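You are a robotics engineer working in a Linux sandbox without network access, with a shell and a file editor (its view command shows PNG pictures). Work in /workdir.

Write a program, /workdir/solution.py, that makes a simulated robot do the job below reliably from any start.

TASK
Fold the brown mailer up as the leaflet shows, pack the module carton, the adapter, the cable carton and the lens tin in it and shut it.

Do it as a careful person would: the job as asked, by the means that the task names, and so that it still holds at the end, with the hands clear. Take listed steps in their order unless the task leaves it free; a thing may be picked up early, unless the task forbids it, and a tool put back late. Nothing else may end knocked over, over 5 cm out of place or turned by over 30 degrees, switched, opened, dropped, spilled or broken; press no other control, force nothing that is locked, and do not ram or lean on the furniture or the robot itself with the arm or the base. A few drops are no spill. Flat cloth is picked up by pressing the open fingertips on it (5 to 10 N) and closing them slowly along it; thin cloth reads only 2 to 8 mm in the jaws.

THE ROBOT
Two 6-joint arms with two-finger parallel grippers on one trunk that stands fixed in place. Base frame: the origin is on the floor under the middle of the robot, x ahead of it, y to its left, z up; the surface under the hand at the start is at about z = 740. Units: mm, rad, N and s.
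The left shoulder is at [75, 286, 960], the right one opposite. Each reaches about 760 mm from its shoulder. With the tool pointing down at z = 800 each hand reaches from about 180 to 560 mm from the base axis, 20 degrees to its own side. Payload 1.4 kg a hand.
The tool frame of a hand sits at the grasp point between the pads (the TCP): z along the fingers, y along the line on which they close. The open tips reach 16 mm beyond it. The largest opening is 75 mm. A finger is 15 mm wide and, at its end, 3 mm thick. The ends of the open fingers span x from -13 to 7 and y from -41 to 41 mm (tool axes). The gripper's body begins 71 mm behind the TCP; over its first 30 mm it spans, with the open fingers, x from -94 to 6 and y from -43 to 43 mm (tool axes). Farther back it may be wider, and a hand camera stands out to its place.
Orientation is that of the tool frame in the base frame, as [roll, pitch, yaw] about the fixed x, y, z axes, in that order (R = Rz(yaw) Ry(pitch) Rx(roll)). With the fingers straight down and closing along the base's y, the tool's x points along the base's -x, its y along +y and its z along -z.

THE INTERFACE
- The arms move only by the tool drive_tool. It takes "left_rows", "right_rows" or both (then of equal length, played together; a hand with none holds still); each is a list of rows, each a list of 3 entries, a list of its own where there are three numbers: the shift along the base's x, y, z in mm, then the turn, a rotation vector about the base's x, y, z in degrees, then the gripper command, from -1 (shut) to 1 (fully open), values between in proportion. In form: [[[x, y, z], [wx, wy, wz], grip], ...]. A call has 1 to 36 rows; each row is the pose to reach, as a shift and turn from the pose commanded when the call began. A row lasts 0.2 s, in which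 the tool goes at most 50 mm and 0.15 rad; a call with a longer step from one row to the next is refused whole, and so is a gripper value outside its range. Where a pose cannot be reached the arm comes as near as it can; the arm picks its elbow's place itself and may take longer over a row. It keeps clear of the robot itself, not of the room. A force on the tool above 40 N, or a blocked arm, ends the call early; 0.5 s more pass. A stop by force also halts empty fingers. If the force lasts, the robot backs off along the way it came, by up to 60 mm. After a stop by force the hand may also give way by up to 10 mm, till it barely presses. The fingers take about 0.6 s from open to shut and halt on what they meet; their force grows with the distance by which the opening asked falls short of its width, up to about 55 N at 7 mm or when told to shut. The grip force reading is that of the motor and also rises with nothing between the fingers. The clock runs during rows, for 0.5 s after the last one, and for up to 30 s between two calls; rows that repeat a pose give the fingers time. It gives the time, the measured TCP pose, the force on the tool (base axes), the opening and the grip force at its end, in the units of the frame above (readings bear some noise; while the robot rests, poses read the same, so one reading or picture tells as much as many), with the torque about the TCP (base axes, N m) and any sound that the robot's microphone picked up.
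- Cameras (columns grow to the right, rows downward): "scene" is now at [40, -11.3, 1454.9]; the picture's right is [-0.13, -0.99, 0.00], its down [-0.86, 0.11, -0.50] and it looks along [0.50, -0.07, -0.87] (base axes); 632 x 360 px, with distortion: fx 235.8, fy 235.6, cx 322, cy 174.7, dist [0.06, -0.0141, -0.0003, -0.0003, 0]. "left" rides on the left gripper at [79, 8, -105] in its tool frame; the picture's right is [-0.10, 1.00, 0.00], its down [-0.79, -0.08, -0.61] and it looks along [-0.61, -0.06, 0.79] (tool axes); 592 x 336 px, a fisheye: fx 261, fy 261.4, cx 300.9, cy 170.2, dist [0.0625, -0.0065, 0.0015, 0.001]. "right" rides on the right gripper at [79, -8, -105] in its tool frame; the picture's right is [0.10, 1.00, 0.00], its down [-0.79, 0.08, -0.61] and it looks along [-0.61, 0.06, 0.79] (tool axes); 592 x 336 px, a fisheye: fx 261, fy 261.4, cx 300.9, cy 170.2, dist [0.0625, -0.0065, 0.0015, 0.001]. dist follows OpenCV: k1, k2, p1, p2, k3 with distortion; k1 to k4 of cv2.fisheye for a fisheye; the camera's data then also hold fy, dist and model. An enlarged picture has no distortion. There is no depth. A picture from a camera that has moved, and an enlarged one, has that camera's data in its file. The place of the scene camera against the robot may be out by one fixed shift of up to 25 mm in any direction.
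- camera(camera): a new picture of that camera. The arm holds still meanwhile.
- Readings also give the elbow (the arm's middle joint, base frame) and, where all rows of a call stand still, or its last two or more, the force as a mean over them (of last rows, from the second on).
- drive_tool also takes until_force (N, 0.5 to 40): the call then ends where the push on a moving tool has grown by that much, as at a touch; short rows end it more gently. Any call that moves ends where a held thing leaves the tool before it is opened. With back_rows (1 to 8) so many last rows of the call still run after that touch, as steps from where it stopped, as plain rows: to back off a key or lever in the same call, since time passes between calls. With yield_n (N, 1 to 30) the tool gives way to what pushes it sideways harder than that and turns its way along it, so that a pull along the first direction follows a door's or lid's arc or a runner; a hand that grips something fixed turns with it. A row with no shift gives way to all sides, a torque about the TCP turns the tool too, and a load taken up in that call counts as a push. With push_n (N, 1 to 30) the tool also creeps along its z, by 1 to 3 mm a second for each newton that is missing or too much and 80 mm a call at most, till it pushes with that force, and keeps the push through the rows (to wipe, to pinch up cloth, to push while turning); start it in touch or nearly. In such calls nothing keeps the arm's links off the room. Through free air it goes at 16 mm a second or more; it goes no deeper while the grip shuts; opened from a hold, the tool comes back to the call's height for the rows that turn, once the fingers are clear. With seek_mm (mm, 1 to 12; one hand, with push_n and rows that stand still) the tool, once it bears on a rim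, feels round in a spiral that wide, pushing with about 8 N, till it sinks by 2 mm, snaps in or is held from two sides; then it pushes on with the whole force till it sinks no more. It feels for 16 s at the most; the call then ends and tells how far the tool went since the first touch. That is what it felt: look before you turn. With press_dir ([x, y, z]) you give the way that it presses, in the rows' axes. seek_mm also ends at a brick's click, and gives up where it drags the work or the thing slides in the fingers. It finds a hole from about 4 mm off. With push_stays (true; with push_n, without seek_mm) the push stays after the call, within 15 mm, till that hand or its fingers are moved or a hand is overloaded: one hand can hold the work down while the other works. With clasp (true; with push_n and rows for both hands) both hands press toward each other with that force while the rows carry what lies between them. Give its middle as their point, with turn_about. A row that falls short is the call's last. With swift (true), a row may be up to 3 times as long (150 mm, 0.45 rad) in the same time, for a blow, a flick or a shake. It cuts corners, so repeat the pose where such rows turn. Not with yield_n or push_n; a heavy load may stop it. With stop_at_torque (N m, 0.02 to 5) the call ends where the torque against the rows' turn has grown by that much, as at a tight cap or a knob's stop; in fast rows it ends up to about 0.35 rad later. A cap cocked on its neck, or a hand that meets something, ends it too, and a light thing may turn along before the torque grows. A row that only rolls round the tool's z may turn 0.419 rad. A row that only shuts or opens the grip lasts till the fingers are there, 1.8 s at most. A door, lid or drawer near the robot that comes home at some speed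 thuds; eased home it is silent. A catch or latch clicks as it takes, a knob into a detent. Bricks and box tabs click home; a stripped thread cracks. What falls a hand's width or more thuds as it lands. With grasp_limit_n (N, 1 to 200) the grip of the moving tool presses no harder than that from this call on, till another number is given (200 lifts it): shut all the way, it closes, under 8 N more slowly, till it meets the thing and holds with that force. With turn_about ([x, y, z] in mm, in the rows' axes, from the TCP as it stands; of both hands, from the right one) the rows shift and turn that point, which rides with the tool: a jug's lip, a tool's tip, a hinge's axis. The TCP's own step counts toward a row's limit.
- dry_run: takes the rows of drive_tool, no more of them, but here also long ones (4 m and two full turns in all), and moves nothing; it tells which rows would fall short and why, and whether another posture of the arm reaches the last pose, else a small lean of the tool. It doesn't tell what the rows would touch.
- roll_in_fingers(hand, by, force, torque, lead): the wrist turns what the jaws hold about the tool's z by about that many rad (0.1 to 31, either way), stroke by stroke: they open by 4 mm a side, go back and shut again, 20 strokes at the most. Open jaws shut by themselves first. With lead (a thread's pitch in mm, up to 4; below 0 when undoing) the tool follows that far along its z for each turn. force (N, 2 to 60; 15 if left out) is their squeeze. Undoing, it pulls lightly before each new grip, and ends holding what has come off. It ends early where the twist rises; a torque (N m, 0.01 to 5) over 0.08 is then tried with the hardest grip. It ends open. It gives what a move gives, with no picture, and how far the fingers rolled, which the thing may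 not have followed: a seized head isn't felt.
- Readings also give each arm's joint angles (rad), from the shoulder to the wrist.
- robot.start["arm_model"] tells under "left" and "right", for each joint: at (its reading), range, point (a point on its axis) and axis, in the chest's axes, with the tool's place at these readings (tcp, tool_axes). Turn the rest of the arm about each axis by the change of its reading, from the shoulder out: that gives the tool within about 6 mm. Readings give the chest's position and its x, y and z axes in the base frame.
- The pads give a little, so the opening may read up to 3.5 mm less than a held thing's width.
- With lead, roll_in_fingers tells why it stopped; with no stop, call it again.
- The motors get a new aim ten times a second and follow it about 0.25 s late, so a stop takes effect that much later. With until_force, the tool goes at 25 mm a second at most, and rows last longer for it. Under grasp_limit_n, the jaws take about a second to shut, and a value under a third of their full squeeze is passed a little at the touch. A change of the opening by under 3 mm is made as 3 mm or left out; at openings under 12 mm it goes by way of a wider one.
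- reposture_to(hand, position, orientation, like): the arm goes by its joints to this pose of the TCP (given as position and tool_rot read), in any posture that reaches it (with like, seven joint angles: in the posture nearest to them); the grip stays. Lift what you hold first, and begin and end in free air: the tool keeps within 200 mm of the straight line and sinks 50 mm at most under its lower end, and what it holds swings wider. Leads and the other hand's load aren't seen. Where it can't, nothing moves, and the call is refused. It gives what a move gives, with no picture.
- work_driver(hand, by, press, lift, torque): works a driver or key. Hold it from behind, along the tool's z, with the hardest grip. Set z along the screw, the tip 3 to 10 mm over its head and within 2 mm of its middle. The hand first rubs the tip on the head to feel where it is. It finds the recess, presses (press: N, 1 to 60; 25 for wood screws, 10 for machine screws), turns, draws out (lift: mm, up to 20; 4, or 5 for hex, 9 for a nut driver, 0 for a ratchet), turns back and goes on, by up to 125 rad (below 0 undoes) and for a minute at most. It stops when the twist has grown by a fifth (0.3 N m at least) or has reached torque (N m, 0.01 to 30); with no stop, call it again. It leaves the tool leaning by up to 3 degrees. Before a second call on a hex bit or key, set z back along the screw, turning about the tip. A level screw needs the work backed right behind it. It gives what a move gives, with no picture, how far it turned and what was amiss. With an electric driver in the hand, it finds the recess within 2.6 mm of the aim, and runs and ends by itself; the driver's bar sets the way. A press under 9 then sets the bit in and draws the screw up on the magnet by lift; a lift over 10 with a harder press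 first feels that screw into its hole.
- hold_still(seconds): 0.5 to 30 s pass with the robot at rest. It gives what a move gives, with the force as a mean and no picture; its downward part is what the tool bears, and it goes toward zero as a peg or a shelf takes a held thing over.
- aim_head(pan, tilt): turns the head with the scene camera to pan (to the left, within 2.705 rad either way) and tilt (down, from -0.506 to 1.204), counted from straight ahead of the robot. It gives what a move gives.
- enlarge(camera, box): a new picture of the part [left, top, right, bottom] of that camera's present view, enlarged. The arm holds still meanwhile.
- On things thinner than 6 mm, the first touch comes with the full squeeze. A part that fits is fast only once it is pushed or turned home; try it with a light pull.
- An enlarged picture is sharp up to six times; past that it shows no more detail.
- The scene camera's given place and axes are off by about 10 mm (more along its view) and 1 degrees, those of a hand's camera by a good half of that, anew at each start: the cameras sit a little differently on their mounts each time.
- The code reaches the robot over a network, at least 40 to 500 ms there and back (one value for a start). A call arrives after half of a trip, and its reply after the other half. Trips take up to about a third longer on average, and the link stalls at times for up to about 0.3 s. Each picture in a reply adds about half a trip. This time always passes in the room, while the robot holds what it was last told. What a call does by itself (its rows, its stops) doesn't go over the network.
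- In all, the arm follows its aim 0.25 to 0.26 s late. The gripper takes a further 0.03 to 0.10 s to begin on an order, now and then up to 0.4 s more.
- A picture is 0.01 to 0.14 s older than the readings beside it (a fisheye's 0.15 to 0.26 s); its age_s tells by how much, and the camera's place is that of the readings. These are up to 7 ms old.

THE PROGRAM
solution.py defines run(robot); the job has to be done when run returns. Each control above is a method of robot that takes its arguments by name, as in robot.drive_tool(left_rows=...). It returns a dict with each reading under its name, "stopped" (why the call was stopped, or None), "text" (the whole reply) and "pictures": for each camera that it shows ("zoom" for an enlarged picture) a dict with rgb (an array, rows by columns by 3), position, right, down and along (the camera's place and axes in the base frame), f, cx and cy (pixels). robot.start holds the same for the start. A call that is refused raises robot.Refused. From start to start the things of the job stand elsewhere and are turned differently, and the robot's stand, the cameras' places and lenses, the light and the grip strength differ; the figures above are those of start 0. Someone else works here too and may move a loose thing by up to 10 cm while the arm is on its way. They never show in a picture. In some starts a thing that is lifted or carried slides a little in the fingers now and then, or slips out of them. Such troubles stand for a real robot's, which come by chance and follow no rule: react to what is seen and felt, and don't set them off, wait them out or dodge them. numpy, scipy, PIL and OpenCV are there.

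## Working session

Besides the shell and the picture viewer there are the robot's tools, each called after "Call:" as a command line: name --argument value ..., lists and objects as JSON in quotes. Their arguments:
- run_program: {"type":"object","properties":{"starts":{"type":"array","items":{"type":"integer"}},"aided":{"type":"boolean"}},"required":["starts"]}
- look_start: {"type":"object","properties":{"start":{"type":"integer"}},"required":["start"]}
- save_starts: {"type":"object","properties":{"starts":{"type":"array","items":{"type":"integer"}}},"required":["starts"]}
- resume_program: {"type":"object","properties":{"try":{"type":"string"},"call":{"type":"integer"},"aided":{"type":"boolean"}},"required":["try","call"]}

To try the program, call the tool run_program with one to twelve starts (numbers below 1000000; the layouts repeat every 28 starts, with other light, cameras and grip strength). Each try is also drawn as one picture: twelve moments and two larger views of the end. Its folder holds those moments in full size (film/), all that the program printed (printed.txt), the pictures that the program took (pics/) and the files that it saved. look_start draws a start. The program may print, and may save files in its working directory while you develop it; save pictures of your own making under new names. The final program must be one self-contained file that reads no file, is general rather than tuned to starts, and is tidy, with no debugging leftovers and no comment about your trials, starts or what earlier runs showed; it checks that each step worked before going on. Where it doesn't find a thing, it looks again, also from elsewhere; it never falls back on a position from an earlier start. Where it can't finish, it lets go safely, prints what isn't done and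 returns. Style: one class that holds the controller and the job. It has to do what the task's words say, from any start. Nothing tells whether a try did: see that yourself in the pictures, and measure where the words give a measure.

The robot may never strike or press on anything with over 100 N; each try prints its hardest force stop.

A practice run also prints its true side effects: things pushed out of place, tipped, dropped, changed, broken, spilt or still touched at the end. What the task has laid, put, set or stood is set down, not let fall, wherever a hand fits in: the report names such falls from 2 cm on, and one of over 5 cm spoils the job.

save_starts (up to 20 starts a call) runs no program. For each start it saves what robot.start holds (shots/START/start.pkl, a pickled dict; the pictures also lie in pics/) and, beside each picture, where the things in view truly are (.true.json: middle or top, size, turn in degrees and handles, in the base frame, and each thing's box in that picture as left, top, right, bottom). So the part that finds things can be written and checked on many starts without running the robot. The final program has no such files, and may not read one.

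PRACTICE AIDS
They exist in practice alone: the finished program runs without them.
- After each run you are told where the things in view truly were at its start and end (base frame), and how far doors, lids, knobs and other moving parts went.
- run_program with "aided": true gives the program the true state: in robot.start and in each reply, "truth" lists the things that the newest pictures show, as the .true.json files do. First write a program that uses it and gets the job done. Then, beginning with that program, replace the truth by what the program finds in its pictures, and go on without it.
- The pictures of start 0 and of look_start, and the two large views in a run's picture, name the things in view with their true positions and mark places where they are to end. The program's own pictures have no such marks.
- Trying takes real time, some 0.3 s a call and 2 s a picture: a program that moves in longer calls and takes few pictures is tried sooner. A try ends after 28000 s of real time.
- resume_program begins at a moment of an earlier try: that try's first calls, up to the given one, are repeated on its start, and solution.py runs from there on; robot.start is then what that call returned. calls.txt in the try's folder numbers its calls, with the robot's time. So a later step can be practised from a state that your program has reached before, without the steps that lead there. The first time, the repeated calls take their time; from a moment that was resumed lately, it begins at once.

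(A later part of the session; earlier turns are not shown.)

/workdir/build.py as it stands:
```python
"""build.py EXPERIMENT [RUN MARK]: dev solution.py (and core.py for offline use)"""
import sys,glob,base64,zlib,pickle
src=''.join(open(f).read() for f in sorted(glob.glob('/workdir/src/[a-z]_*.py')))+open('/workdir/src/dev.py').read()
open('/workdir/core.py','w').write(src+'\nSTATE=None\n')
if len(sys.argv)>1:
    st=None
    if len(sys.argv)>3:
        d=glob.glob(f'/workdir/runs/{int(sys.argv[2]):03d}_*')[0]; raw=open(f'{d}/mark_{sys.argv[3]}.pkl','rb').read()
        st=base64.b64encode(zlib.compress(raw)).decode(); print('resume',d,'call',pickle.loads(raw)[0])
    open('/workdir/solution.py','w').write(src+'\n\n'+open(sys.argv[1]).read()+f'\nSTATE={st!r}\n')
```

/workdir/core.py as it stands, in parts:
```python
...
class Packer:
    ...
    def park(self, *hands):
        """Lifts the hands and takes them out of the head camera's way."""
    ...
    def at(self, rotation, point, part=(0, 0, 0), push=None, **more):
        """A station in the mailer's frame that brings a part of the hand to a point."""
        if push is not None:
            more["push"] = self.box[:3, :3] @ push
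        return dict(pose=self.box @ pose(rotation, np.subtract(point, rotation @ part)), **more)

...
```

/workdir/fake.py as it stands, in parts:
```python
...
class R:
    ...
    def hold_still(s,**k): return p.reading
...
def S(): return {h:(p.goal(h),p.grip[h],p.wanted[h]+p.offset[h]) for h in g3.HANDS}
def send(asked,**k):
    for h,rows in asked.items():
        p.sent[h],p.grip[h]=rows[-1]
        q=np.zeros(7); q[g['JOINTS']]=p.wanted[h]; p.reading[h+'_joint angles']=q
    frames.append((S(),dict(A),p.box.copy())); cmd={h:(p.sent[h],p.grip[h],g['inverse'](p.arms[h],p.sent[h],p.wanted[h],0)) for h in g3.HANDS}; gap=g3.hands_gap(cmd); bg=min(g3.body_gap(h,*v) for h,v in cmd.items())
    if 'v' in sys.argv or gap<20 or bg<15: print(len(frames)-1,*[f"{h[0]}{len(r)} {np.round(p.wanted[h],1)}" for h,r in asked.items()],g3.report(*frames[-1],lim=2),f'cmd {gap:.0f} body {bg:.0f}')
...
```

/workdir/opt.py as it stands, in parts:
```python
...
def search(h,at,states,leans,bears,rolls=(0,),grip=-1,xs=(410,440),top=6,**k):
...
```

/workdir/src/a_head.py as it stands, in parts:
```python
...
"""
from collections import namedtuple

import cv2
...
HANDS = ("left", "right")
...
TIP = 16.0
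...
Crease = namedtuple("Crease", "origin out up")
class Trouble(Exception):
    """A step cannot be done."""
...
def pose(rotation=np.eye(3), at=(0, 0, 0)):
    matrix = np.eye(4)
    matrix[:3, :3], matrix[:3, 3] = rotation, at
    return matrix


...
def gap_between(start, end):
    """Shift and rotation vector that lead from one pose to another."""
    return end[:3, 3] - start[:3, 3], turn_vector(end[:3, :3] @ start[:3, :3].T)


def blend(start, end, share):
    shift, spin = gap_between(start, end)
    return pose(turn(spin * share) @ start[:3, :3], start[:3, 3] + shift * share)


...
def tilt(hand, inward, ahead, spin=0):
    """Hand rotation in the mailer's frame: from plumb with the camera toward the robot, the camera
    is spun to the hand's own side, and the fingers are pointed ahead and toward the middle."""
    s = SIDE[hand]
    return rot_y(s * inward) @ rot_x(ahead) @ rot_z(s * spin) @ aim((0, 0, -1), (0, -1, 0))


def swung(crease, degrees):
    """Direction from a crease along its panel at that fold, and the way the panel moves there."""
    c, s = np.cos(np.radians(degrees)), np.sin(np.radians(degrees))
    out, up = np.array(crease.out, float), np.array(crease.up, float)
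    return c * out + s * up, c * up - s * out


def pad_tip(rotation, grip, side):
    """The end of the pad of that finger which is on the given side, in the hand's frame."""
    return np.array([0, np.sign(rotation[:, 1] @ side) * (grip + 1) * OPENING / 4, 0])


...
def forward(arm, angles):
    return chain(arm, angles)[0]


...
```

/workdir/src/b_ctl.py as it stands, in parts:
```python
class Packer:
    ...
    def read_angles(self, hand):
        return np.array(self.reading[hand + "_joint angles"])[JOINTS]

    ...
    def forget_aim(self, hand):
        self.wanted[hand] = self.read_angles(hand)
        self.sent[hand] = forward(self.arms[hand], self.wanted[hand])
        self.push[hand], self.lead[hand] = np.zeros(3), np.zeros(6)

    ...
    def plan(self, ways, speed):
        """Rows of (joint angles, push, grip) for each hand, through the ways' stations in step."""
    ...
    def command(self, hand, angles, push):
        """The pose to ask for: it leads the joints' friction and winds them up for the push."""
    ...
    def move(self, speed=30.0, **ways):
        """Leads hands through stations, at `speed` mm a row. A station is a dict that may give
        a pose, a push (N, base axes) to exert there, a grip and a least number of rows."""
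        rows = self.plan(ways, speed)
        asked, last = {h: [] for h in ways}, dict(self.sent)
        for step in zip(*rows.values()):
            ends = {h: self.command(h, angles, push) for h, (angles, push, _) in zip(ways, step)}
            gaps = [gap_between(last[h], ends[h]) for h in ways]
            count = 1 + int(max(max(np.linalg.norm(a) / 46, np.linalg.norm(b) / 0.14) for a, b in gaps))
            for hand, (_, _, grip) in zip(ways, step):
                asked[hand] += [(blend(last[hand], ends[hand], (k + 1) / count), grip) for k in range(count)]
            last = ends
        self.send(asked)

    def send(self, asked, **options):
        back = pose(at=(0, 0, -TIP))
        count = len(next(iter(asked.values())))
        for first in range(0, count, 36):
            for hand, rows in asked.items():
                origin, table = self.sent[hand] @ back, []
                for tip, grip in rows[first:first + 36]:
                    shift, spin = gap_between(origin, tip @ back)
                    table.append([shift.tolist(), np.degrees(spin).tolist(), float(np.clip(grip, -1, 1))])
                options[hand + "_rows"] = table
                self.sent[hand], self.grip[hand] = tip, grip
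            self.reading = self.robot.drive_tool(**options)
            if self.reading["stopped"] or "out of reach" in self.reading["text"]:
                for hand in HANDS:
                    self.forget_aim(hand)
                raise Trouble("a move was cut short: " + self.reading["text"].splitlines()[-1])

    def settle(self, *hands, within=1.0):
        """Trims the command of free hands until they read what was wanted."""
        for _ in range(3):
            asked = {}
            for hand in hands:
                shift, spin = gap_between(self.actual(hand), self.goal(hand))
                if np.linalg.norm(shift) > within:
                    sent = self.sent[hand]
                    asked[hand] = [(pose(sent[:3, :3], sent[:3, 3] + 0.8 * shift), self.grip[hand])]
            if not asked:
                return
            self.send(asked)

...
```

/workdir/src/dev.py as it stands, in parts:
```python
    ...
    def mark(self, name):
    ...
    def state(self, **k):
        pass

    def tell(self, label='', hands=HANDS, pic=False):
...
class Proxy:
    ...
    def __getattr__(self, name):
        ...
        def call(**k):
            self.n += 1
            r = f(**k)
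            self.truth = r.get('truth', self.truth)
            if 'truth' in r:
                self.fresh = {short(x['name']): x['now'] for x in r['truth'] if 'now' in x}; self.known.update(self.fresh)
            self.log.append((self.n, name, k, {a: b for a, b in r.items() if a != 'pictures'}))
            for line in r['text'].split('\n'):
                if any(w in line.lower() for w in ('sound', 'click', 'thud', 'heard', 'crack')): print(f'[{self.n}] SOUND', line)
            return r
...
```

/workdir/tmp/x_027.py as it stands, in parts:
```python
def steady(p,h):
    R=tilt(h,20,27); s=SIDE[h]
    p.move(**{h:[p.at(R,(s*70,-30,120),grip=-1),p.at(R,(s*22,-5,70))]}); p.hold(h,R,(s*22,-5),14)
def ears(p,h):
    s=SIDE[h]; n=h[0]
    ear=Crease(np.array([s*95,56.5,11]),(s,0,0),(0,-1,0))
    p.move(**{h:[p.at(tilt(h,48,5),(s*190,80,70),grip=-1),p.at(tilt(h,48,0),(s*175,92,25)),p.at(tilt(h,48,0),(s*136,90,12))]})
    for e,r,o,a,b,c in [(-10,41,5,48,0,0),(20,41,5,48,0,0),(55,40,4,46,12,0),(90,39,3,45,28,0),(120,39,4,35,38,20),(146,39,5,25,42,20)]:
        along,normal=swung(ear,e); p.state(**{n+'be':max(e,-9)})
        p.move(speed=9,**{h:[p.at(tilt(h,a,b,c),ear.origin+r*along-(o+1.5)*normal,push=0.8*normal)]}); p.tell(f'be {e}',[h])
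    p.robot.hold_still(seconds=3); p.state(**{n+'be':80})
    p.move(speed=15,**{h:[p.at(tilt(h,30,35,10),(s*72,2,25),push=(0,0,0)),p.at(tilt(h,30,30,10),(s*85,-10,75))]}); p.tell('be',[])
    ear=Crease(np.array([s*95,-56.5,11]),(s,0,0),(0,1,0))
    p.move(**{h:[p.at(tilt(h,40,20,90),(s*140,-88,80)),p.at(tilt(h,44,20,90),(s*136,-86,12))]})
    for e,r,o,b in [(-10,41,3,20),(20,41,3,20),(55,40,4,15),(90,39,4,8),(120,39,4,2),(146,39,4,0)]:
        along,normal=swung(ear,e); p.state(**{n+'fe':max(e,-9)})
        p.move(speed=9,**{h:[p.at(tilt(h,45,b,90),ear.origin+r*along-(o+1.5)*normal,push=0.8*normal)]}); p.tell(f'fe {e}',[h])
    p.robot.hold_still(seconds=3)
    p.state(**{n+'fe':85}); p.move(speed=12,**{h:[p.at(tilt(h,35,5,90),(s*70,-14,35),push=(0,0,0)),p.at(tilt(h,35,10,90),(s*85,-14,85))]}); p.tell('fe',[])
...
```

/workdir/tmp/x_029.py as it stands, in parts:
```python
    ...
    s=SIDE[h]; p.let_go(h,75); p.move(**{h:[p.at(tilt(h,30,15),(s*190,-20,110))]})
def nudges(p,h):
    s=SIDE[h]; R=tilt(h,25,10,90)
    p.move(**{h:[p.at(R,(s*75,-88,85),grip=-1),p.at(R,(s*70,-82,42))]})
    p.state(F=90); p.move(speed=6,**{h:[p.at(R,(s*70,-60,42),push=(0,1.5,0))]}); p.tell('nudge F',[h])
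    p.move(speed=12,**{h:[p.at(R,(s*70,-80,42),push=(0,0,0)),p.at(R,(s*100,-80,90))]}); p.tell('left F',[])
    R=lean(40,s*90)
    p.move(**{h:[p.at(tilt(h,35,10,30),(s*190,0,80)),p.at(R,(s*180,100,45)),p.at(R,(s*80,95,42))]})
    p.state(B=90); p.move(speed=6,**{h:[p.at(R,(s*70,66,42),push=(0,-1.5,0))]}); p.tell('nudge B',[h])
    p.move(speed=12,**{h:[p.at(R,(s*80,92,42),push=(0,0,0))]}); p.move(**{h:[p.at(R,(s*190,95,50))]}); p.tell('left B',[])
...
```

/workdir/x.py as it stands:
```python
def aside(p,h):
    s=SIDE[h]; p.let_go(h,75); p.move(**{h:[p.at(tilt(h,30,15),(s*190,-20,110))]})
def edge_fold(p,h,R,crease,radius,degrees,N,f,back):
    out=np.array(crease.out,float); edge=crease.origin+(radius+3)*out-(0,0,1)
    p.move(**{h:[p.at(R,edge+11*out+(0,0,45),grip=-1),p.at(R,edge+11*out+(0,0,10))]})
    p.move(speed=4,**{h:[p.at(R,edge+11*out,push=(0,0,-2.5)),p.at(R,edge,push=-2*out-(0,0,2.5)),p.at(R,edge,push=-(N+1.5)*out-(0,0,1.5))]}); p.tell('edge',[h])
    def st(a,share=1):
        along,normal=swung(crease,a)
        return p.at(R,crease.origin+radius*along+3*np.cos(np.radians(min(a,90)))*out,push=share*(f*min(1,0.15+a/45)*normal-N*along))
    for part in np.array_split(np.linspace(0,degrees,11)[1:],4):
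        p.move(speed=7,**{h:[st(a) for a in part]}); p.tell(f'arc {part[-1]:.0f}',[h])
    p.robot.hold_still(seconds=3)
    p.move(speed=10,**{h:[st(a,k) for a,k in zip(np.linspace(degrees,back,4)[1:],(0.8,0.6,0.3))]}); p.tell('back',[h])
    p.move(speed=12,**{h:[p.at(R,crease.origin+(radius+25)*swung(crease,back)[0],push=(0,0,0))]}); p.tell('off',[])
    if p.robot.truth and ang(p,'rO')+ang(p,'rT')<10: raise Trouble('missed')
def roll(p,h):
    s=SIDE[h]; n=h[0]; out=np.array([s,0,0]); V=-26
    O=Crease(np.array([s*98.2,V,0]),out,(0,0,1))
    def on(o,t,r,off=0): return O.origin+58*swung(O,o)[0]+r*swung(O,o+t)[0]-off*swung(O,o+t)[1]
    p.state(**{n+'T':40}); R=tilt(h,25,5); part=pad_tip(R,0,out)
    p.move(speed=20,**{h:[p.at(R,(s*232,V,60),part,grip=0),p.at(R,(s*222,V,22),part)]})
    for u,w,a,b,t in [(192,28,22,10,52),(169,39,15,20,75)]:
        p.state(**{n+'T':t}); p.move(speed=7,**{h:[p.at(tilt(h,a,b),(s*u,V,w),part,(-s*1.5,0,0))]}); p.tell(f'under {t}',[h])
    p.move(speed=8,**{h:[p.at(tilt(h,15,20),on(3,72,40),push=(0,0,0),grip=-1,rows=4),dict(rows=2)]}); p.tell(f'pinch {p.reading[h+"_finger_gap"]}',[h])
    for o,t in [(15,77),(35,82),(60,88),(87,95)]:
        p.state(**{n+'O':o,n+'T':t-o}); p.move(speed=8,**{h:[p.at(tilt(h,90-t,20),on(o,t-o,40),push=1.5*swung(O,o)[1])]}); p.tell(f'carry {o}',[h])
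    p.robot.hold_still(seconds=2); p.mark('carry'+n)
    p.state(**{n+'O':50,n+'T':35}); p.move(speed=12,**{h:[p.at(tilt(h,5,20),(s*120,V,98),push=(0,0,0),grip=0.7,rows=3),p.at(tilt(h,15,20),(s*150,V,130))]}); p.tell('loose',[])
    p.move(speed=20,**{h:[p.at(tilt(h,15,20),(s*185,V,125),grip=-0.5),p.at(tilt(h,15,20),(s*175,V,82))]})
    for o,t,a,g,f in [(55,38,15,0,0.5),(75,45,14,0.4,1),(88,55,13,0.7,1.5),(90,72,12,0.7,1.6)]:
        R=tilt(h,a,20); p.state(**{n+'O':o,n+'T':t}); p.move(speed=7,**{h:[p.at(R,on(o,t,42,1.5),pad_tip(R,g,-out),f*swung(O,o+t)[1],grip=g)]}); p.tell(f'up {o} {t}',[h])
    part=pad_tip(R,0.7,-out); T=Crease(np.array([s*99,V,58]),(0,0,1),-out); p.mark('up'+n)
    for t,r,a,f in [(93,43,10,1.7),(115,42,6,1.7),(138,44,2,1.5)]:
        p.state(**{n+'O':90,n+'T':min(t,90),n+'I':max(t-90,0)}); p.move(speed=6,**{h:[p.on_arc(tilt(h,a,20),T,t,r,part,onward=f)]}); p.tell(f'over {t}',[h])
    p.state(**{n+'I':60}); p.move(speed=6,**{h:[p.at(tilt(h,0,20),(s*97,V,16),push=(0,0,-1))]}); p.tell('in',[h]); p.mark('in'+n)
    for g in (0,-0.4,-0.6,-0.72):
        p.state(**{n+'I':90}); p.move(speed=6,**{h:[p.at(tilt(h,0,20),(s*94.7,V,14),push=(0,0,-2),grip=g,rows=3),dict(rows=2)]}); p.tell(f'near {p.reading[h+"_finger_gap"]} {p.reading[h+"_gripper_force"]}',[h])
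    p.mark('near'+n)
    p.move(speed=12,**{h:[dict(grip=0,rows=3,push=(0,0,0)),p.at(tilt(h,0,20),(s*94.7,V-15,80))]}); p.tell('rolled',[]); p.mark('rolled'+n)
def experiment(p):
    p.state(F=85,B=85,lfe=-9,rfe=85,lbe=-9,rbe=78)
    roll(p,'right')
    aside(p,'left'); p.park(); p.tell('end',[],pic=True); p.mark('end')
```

```bash
cd /workdir && python3 - <<'EOF'
s=open('src/b_ctl.py').read()
a=s.index("        rows = self.plan(ways, speed)\n        asked, last"); b=s.index("    def settle(")
s=s[:a]+'''        rows = self.plan(ways, speed)
        self.send([{h: (self.command(h, angles, push), grip) for h, (angles, push, grip) in zip(ways, step)}
                   for step in zip(*rows.values())])

    def send(self, steps):
        """Plays steps, each of which gives some hands a pose to ask for and a grip. Card that
        springs from between the fingers stops the arms: they then go on from where they are."""
        for _ in range(len(steps) + 8):
            rows, last = [], dict(self.sent)
            for index, step in enumerate(steps):
                gaps = [gap_between(last[h], end) for h, (end, _) in step.items()]
                count = 1 + int(max(max(np.linalg.norm(a) / 46, np.linalg.norm(b) / 0.14) for a, b in gaps))
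                rows += [(index, {h: (blend(last[h], end, (k + 1) / count), grip)
                                  for h, (end, grip) in step.items()}) for k in range(count)]
                last.update({h: end for h, (end, _) in step.items()})
            self.drive([row for _, row in rows[:36]])
            stopped = self.reading["stopped"]
            if stopped is None and "out of reach" not in self.reading["text"]:
                if len(rows) <= 36:
                    return
                steps = steps[rows[36][0]:]
            elif "left the tool" in str(stopped):
                row = int(re.search(r"in row (\\d+)", self.reading["text"]).group(1))
                held = {h: (self.sent[h], self.grip[h]) for h in HANDS}
                steps = [{**held, **step} for step in steps[rows[row - 1][0]:]]
                self.sent = {h: forward(self.arms[h], self.read_angles(h)) for h in HANDS}
            else:
                break
        for hand in HANDS:
            self.forget_aim(hand)
        raise Trouble("a move was cut short: " + self.reading["text"].splitlines()[-1])

    def drive(self, rows):
        back, tables = pose(at=(0, 0, -TIP)), {}
        for hand in rows[0]:
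            origin = self.sent[hand] @ back
            gaps = [(*gap_between(origin, row[hand][0] @ back), row[hand][1]) for row in rows]
            tables[hand + "_rows"] = [[shift.tolist(), np.degrees(spin).tolist(), float(np.clip(grip, -1, 1))]
                                      for shift, spin, grip in gaps]
            self.sent[hand], self.grip[hand] = rows[-1][hand]
        self.reading = self.robot.drive_tool(**tables)

'''+s[b:]
s=s.replace("asked[hand] = [(pose(sent[:3, :3], sent[:3, 3] + 0.8 * shift), self.grip[hand])]","asked[hand] = (pose(sent[:3, :3], sent[:3, 3] + 0.8 * shift), self.grip[hand])").replace("            self.send(asked)\n\n    def park","            self.send([asked])\n\n    def park")
open('src/b_ctl.py','w').write(s)
s=open('src/a_head.py').read()
s=s.replace("from collections import namedtuple\n","import re\nfrom collections import namedtuple\n")
open('src/a_head.py','w').write(s)
s=open('fake.py').read()
s=s.replace("def send(asked,**k):\n","def send(steps):\n    asked={h:[st[h] for st in steps] for h in steps[0]}\n")
open('fake.py','w').write(s)
s=open('src/dev.py').read()
s=s.replace("            for line in r['text'].split","            if r.get('stopped'): print(f'[{self.n}] STOP', str(r['stopped'])[:90])\n            for line in r['text'].split")
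open('src/dev.py','w').write(s)
s=open('x.py').read()
a=s.index("    p.state(**{n+'T':40}); R=tilt(h,25,5)"); b=s.index("    part=pad_tip(R,0.7,-out); T=")
s=s[:a]+'''    edge_fold(p,h,tilt(h,-1,-2,-2),Crease(np.array([s*156.2,-34,0]),out,(0,0,1)),64.5,128,5.5,1.8,75); p.mark('creased'+n)
    p.state(**{n+'T':65}); R=tilt(h,22,18)
    p.move(speed=12,**{h:[p.at(R,on(0,68,80),grip=0.2),p.at(R,on(0,68,38))]}); p.tell('round',[h])
    p.move(speed=8,**{h:[dict(grip=-1,rows=4),dict(rows=2)]}); p.tell(f'pinch {p.reading[h+"_finger_gap"]}',[h])
    for o,t in [(15,78),(35,86),(60,93),(82,98)]:
        p.state(**{n+'O':o,n+'T':t-o}); p.move(speed=8,**{h:[p.at(tilt(h,90-t,20),on(o,t-o,38),push=1.5*swung(O,o)[1])]}); p.tell(f'carry {o}',[h])
    p.robot.hold_still(seconds=2); p.mark('carry'+n)
    p.state(**{n+'O':45,n+'T':58}); p.move(speed=12,**{h:[p.at(tilt(h,0,20),(s*122,V,85),push=(0,0,0)),dict(grip=0.3,rows=3),p.at(tilt(h,10,20),(s*125,V,130))]}); p.tell('loose',[])
    p.move(speed=20,**{h:[p.at(tilt(h,15,20),(s*165,V,125),grip=-0.5),p.at(tilt(h,15,20),(s*165,V,82))]})
    for o,t,a,g,f in [(50,62,15,0,0.5),(68,75,14,0.4,1),(82,85,13,0.7,1.5)]:
        R=tilt(h,a,20); p.state(**{n+'O':o,n+'T':t}); p.move(speed=7,**{h:[p.at(R,on(o,t,42,1.5),pad_tip(R,g,-out),f*swung(O,o+t)[1]-(s*0.5,0,0),grip=g)]}); p.tell(f'up {o} {t}',[h])
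'''+s[b:]
open('x.py','w').write(s)
EOF
python3 build.py x.py 29 rolledr && python3 fake.py v | cut -c1-200 | sed 's/l:floor=-1.4(z0) table=1.4//' | sed -n '4,21p;$p'
```

```text
resume /workdir/runs/029_start4 call 146
3 r9 [0.3 0.6 1.6 0.9 1.6 0.3]    r: hands 145 cmd 170 body 91
4 r6 [0.4 0.7 1.6 1.  1.6 0.3]    r: hands 118 cmd 150 body 91
5 r6 [0.4 0.7 1.5 0.9 1.6 0.4]    r: hands 89 cmd 132 body 91
6 r9 [0.3 0.6 1.7 0.9 1.6 0.3]    r: hands 147 cmd 184 body 91
7 r3 [0.3 0.6 1.6 1.  1.6 0.3]    r: hands 161 cmd 194 body 91
8 r9 [0.1 0.4 2.2 0.2 1.3 0.2]    r: hands 158 cmd 196 body 91
9 r6 [0.1 0.4 2.2 0.2 1.3 0.2]    r:rI=-1.5(z-12)  hands 170 cmd 216 body 91
10 r3 [0.3 0.3 2.2 0.3 1.5 0.3]    r:rI=-1.5(z0)  hands 151 cmd 187 body 91
11 r4 [0.4 0.3 2.1 0.4 1.6 0.3]    r:rI=-1.5(z0)  hands 132 cmd 161 body 91
12 r4 [0.5 0.4 1.9 0.6 1.8 0.4]    r:rI=-1.5(z0)  hands 107 cmd 129 body 91
13 r4 [0.6 0.5 1.8 0.7 1.9 0.5]    r:rI=-1.5(z0)  hands 82 cmd 98 body 91
14 r10 [0.4 0.2 2.  0.6 1.5 0.4]    r: hands 114 cmd 155 body 91
15 r6 [0.2 0.3 2.2 0.4 1.4 0.2]    r: hands 160 cmd 200 body 91
16 r4 [0.3 0.3 2.1 0.3 1.4 0.3]    r:rI=-1.5(z0)  hands 125 cmd 167 body 91
17 r5 [0.4 0.3 2.1 0.3 1.5 0.4]    r:rI=-1.5(z0)  hands 91 cmd 133 body 91
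18 r4 [0.4 0.4 2.1 0.3 1.5 0.4]    r:rI=-1.4(z0)  hands 70 cmd 113 body 91
19 r3 [0.5 0.4 2.  0.3 1.6 0.5]    r:rI=-1.5(z-1)  hands 58 cmd 106 body 91
20 r3 [0.5 0.5 2.  0.3 1.6 0.5]    r:rI=-1.5(z0)  hands 55 cmd 110 body 91
ok 31
```

Call:
resume_program --try "runs/029_start4" --call 146 --aided true

```text
start 4: the program ran to its end; ended at 373 s after 34 calls; force stops 0; side effects: none; picture: runs/039_start4/film.png
truly, at the start (base frame, mm): brown mailer middle [469.0, -13.0, 741.0], turned -95.0 degrees; module carton middle [560.0, 412.0, 752.0], turned -91.0 degrees; brown mailer inside top [473.0, -14.0, 743.0], turned -95.0 degrees; adapter middle [460.0, 298.0, 749.0], turned -128.0 degrees; cable carton middle [516.0, -383.0, 748.0], turned 75.0 degrees; lens tin middle [606.0, -279.0, 750.0], turned -121.0 degrees; brown mailer left front ear middle [395.0, 113.0, 741.0], turned to -0.0 degrees (shut 90.0, open 0.0); brown mailer left inner wall middle [486.0, 177.0, 741.0], turned to 0.0 degrees (shut 90.0, open 0.0); brown mailer left wall top middle [483.0, 146.0, 741.0], turned to 0.0 degrees (shut 90.0, open 0.0); brown mailer left outer wall middle [480.0, 114.0, 741.0], turned to -0.0 degrees (shut 90.0, open 0.0); brown mailer front wall middle [384.0, -6.0, 741.0], turned to 0.0 degrees (shut 90.0, open 0.0); brown mailer left back ear middle [563.0, 98.0, 741.0], turned to 0.0 degrees (shut 90.0, open 0.0); brown mailer back wall middle [554.0, -21.0, 741.0], turned to -0.0 degrees (shut 90.0, open 0.0); brown mailer right front ear middle [374.0, -125.0, 741.0], turned to -0.0 degrees (shut 90.0, open 0.0); brown mailer left lid wing middle [648.0, 79.0, 741.0], turned to 0.0 degrees (shut 90.0, open 0.0); brown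 mailer right inner wall middle [451.0, -204.0, 741.0], turned to 0.0 degrees (shut 90.0, open 0.0)
truly, at the end (base frame, mm): brown mailer middle [418.0, -16.0, 741.0], turned -90.0 degrees; module carton middle [560.0, 412.0, 752.0], turned -91.0 degrees; brown mailer inside top [422.0, -16.0, 743.0], turned -90.0 degrees; adapter middle [460.0, 298.0, 749.0], turned -128.0 degrees; cable carton middle [516.0, -383.0, 748.0], turned 75.0 degrees; lens tin middle [606.0, -279.0, 750.0], turned -121.0 degrees; power lead middle [455.0, 507.0, 742.0]; brown mailer right wall top middle [419.0, -152.0, 790.0], turned to 28.0 degrees (shut 90.0, open 0.0); brown mailer right inner wall middle [419.0, -128.0, 809.0], turned to 66.9 degrees (shut 90.0, open 0.0); brown mailer left inner wall middle [416.0, 175.0, 742.0], turned to 0.0 degrees (shut 90.0, open 0.0); brown mailer right front ear middle [384.0, -114.0, 772.0], turned to 84.9 degrees (shut 90.0, open 0.0); brown mailer left front ear middle [353.0, 103.0, 769.0], turned to -8.9 degrees (shut 90.0, open 0.0); power lead middle [455.0, 602.0, 742.0]; brown mailer right lid wing middle [478.0, -124.0, 855.0], turned to 0.7 degrees (shut 90.0, open 0.0); brown mailer right outer wall middle [419.0, -133.0, 764.0], turned to 51.3 degrees (shut 90.0, open 0.0); brown mailer left wall top middle [416.0, 143.0, 742.0], turned to 0.4 degrees (shut 90.0, open 0.0)
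truly, parts that move: brown mailer left front ear turns from 90 (shut) to 0 (open) degrees: -0 at the start, -9 to -0 on the way, -8.9 at the end; brown mailer left inner wall turns from 90 (shut) to 0 (open) degrees: 0 at the start, 0 to 0 on the way, 0 at the end; brown mailer left wall top turns from 90 (shut) to 0 (open) degrees: 0 at the start, 0 to 0.4 on the way, 0.4 at the end; brown mailer left outer wall turns from 90 (shut) to 0 (open) degrees: -0 at the start, -0 to 0.1 on the way, 0.1 at the end; brown mailer front wall turns from 90 (shut) to 0 (open) degrees: 0 at the start, 0 to 85.7 on the way, 84 at the end; brown mailer left back ear turns from 90 (shut) to 0 (open) degrees: 0 at the start, -8.8 to 0 on the way, -8.7 at the end; brown mailer back wall turns from 90 (shut) to 0 (open) degrees: -0 at the start, -0 to 88.4 on the way, 85.9 at the end; brown mailer right front ear turns from 90 (shut) to 0 (open) degrees: -0 at the start, -0 to 105.9 on the way, 84.9 at the end
[148] edge:  | r at[223,-34,-2] err[-1,0,-1] F[9,-1,0]
[149] arc 38: rI=16 rT=22 | r at[209,-35,40] err[0,-1,0] F[6,0,1]
[150] arc 77: rI=14 rT=73 | r at[166,-36,58] err[-5,-2,-5] F[4,-7,2]
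[151] arc 102: rI=12 rT=94 | r at[145,-36,52] err[2,-2,-11] F[3,-2,1]
[152] arc 128: rT=108 | r at[135,-35,45] err[18,-1,-6] F[4,-3,3]
[154] back: rI=6 rO=3 rT=74 | r at[172,-34,60] err[-2,0,-3] F[-2,3,-1]
[155] off: B=85 F=86 lbe=-9 lfe=-9 rI=4 rO=1 rT=61 rfe=85
MARK creasedr call 155 clock 318.1
[156] round:  | r at[171,-30,33] err[0,-4,-2] F[1,0,1]
[157] pinch 2.1: rT=64 | r at[171,-30,32] err[0,-4,-3] F[1,-1,1]
[158] carry 15: rI=3 rO=17 rT=58 box[417,-16,741] -90 t0 | r at[163,-32,51] err[1,-6,-2] F[0,1,-4]
[159] carry 35: rO=37 rT=48 | r at[148,-33,69] err[0,-7,-2] F[3,-6,-2]
[160] carry 60: B=82 rI=-0 rO=56 rT=39 rbe=82 | r at[129,-33,83] err[4,-7,-5] F[3,-3,-2]
[161] carry 82: rI=-3 rO=75 rT=28 rbe=86 rfe=87 | r at[107,-33,91] err[6,-7,-4] F[4,-3,-1]
MARK carryr call 162 clock 329.2
[163] loose: B=81 F=85 lbe=-9 lfe=-9 rI=3 rO=39 rT=54 rfe=85
[165] up 50 62: rI=4 rO=48 rT=68 rbe=78 | r at[136,-23,80] err[-3,3,1] F[1,-1,1]
[166] up 68 75: B=79 rI=6 rO=63 rT=79 rbe=82 | r at[111,-24,75] err[-2,2,1] F[2,-1,-1]
[167] up 82 85: rI=8 rO=71 rT=90 rbe=89 rfe=86 | r at[97,-25,61] err[0,1,0] F[3,-2,2]
MARK upr call 167 clock 341.9
[168] over 93: B=81 rI=11 rO=83 rT=87 rbe=114 rfe=88 | r at[84,-25,55] err[-3,1,3] F[1,-2,3]
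[169] over 115: B=87 rI=14 rO=90 rT=84 rbe=134 rfe=91 | r at[80,-23,49] err[-13,3,10] F[-1,-1,6]
[170] over 138: rI=24 rT=77 rbe=136 rfe=106 | r at[79,-23,47] err[-22,3,22] F[1,-5,11]
[171] in: B=88 rI=36 rT=68 | r at[77,-23,46] err[-20,3,30] F[6,-7,18]
MARK inr call 171 clock 347.2
[172] near 41.0 19.6: B=86 rI=105 rT=11 rbe=118 rfe=103 | r at[80,-22,45] err[-15,4,31] F[4,-5,20]
[173] near 22.3 0.8: rI=110 rT=57 rbe=89 rfe=89 box[418,-16,741] -90 t0 | r at[93,-28,12] err[-2,-2,-2] F[0,-1,1]
[174] near 13.6 0.8: rI=114 rT=61 | r at[94,-28,12] err[0,-2,-2] F[0,-1,1]
[175] near 10.8 0.8: rI=116 | r at[95,-28,11] err[1,-2,-3] F[0,0,1]
MARK nearr call 175 clock 362.3
[176] rolled: B=86 F=84 lfe=-9 rI=67 rO=52 rT=28 rbe=84 rfe=85
MARK rolledr call 176 clock 364.9
[180] end: lfe=-9 rI=67 rO=51 rT=28 rfe=85
MARK end call 180 clock 372.3
real time 50 cpu 1
```

```bash
cd /workdir && cat runs/039_start4/printed.txt | cut -c1-200 | head -18
```

```text
[148] edge:  | r at[223,-34,-2] err[-1,0,-1] F[9,-1,0]
[149] arc 38: rI=16 rT=22 | r at[209,-35,40] err[0,-1,0] F[6,0,1]
[150] arc 77: rI=14 rT=73 | r at[166,-36,58] err[-5,-2,-5] F[4,-7,2]
[151] arc 102: rI=12 rT=94 | r at[145,-36,52] err[2,-2,-11] F[3,-2,1]
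[152] arc 128: rT=108 | r at[135,-35,45] err[18,-1,-6] F[4,-3,3]
[154] back: rI=6 rO=3 rT=74 | r at[172,-34,60] err[-2,0,-3] F[-2,3,-1]
[155] off: B=85 F=86 lbe=-9 lfe=-9 rI=4 rO=1 rT=61 rfe=85
MARK creasedr call 155 clock 318.1
[156] round:  | r at[171,-30,33] err[0,-4,-2] F[1,0,1]
[157] pinch 2.1: rT=64 | r at[171,-30,32] err[0,-4,-3] F[1,-1,1]
[158] carry 15: rI=3 rO=17 rT=58 box[417,-16,741] -90 t0 | r at[163,-32,51] err[1,-6,-2] F[0,1,-4]
[159] carry 35: rO=37 rT=48 | r at[148,-33,69] err[0,-7,-2] F[3,-6,-2]
[160] carry 60: B=82 rI=-0 rO=56 rT=39 rbe=82 | r at[129,-33,83] err[4,-7,-5] F[3,-3,-2]
[161] carry 82: rI=-3 rO=75 rT=28 rbe=86 rfe=87 | r at[107,-33,91] err[6,-7,-4] F[4,-3,-1]
MARK carryr call 162 clock 329.2
[163] loose: B=81 F=85 lbe=-9 lfe=-9 rI=3 rO=39 rT=54 rfe=85
[165] up 50 62: rI=4 rO=48 rT=68 rbe=78 | r at[136,-23,80] err[-3,3,1] F[1,-1,1]
[166] up 68 75: B=79 rI=6 rO=63 rT=79 rbe=82 | r at[111,-24,75] err[-2,2,1] F[2,-1,-1]
```

```bash
cd /workdir && python3 - <<'EOF'
old=open('tmp/x_027.py').read(); nud=open('tmp/x_029.py').read(); s=open('x.py').read()
ears=old[:old.index('def aside')]
ears=ears.replace("(120,39,4,35,38,20),(146,39,5,25,42,20)]:","(120,39,4,35,38,20),(143,39,5,25,42,20),(154,39,5,22,42,20)]:").replace("ear.origin+r*along-(o+1.5)*normal,push=0.8*normal)]}); p.tell(f'be {e}',[h])","ear.origin+r*along-(o+1.5)*normal,push=(0.8 if e<130 else 1.5)*normal)]}); e>130 and p.tell(f'be {e}',[h])")
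ears=ears.replace("(146,39,4,0)]:","(150,39,4,0)]:").replace("p.tell(f'fe {e}',[h])","e>130 and p.tell(f'fe {e}',[h])")
nud=nud[nud.index('def nudges'):nud.index('def roll')]
a=s.index("    for o,t in [(15,78)"); b=s.index("def experiment")
s=s[:a]+'''    for o,t in [(15,78),(40,88),(72,98)]:
        p.state(**{n+'O':o,n+'T':t-o}); p.move(speed=8,**{h:[p.at(tilt(h,90-t,20),on(o,t-o,38),push=1.5*swung(O,o)[1])]})
    p.tell('carry',[h]); p.robot.hold_still(seconds=2); p.mark('carry'+n)
    p.state(**{n+'O':38,n+'T':56}); p.move(speed=12,**{h:[p.at(tilt(h,0,20),on(45,50,40),push=(0,0,0)),dict(grip=0.3,rows=3),p.at(tilt(h,10,20),(s*140,V,122))]}); p.tell('loose',[])
    def cage(u,w,a,gap,push=(0,0,0),**k):
        R=tilt(h,a,18); g=gap/38-1; return p.at(R,(s*u,V,w),pad_tip(R,g,out),np.multiply(push,(s,1,1)),grip=g,**k)
    p.move(speed=20,**{h:[cage(215,95,35,48),cage(200,38,44,48)]})
    for u,w,a,gap,f,d,o,t,i in [(160,36,44,48,0.7,0,48,72,0),(125,39,44,48,1.2,0,60,80,0),(102,47,40,48,1.4,0,87,63,0),(101.5,35,30,48,1.2,1,88,88,3),(101,28,12,37,1,1.5,88,90,42),(101,16,2,22,0,1.5,88,90,72),(100.5,14,0,14,0,2,90,90,84),(100,13,0,10,0,2,90,90,90)]:
        p.state(**{n+'O':o,n+'T':t,n+'I':i}); p.move(speed=6,**{h:[cage(u,w,a,gap,(-f,0,-d),rows=3),dict(rows=1)]}); p.tell(f'cage {u} {w} {p.reading[h+"_finger_gap"]}',[h])
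        if w==35: p.mark('over'+n)
    p.mark('near'+n)
    p.move(speed=12,**{h:[dict(grip=0,rows=3,push=(0,0,0)),p.at(tilt(h,0,20),(s*94.7,V-15,80))]}); p.tell('rolled',[]); p.mark('rolled'+n)
'''+'''def experiment(p):
    p.state(F=80,B=80,lfe=-9,rfe=-9,lbe=-9,rbe=-9)
    steady(p,'left'); ears(p,'right'); nudges(p,'right'); p.mark('nudged'); p.state(F=86,B=86)
    roll(p,'right')
    aside(p,'left'); p.park(); p.tell('end',[],pic=True); p.mark('end')
'''
s=s.replace("p.tell(f'arc {part[-1]:.0f}',[h])","part[-1]>100 and p.tell(f'arc {part[-1]:.0f}',[h])").replace("p.tell('round',[h])","")
open('x.py','w').write(ears+nud+s)
EOF
python3 build.py x.py 24 walls && python3 fake.py v | cut -c1-200 | sed 's/l:floor=-1.4(z0) table=1.4//' | sed -n '9,12p;17,19p;40,52p;$p'
```

```text
resume /workdir/runs/024_start4 call 88
8 r5 [ 0.4  0.6  2.4 -0.6  1.4  0.3]    r:rbe=1.3(z-0)  hands 86 cmd 131 body 91
9 r2 [ 0.5  0.6  2.3 -0.5  1.6  0.2]    r: hands 60 cmd 103 body 91
10 r1 [ 0.5  0.6  2.2 -0.5  1.7  0.2]    r: hands 53 cmd 96 body 91
11 r7 [ 0.4  0.3  2.3 -0.1  1.3  0.4]    r: hands 94 cmd 138 body 91
16 r3 [ 0.3  0.6  2.2 -0.   0.9 -1.1]    r:rfe=-0.5(z0)  hands 94 cmd 132 body 91
17 r3 [ 0.3  0.6  2.1  0.1  0.8 -1.2]    r:rfe=-0.2(z0)  hands 77 cmd 114 body 91
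18 r3 [ 0.4  0.6  2.1  0.1  0.8 -1.1]    r:rfe=1.3(z0)  hands 62 cmd 99 body 91
39 r5 [0.6 0.4 1.8 0.7 1.9 0.4]    r:rI=-1.5(z0)  hands 89 cmd 108 body 91
40 r10 [0.3 0.2 2.  0.6 1.5 0.3]    r: hands 126 cmd 168 body 91
41 r7 [-0.1  0.5  2.2  0.1  0.8  0.1]    r: hands 170 cmd 213 body 91
42 r8 [ 0.   0.5  2.3 -0.   0.9  0.3]    r:rI=-1.0(z0)  hands 130 cmd 171 body 91
43 r8 [ 0.2  0.5  2.3 -0.1  0.9  0.4]    r:rO=1.7(z0) rI=-1.5(z-5)  hands 96 cmd 136 body 91
44 r6 [ 0.3  0.4  2.2 -0.   1.   0.5]    r:rfe=1.8(z0) rO=-1.3(z0) rI=-1.5(z0)  hands 70 cmd 111 body 91
45 r4 [0.3 0.4 2.2 0.1 1.2 0.5]    r:rfe=1.7(z0) rO=-0.3(z0) rI=-1.5(z0)  hands 69 cmd 107 body 91
46 r6 [0.5 0.5 2.  0.3 1.5 0.5]    r:rfe=1.5(z0) rO=-0.0(z0) rI=-1.4(z0)  hands 64 cmd 111 body 91
47 r5 [0.5 0.6 1.9 0.4 1.7 0.5]    r:rfe=1.1(z-21) rO=0.7(z0) rI=-1.5(z0)  hands 57 cmd 108 body 91
48 r4 [0.5 0.6 1.9 0.4 1.7 0.5]    r:rfe=-0.3(z-21) rO=0.8(z-33) rI=-1.5(z0)  hands 57 cmd 108 body 91
49 r4 [0.5 0.6 1.9 0.4 1.7 0.5]    r:rfe=-0.8(z-21) rO=0.3(z-48) rT=1.3(z-35) rI=-0.2(z0)  hands 59 cmd 112 body 91
50 r9 [0.6 0.4 2.  0.5 1.8 0.5]    r: hands 76 cmd 108 body 91
51 l11 [0.6 0.5 1.9 0.2 1.6 0.7]  l: r: hands 58 cmd 62 body 104
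ok 54
```

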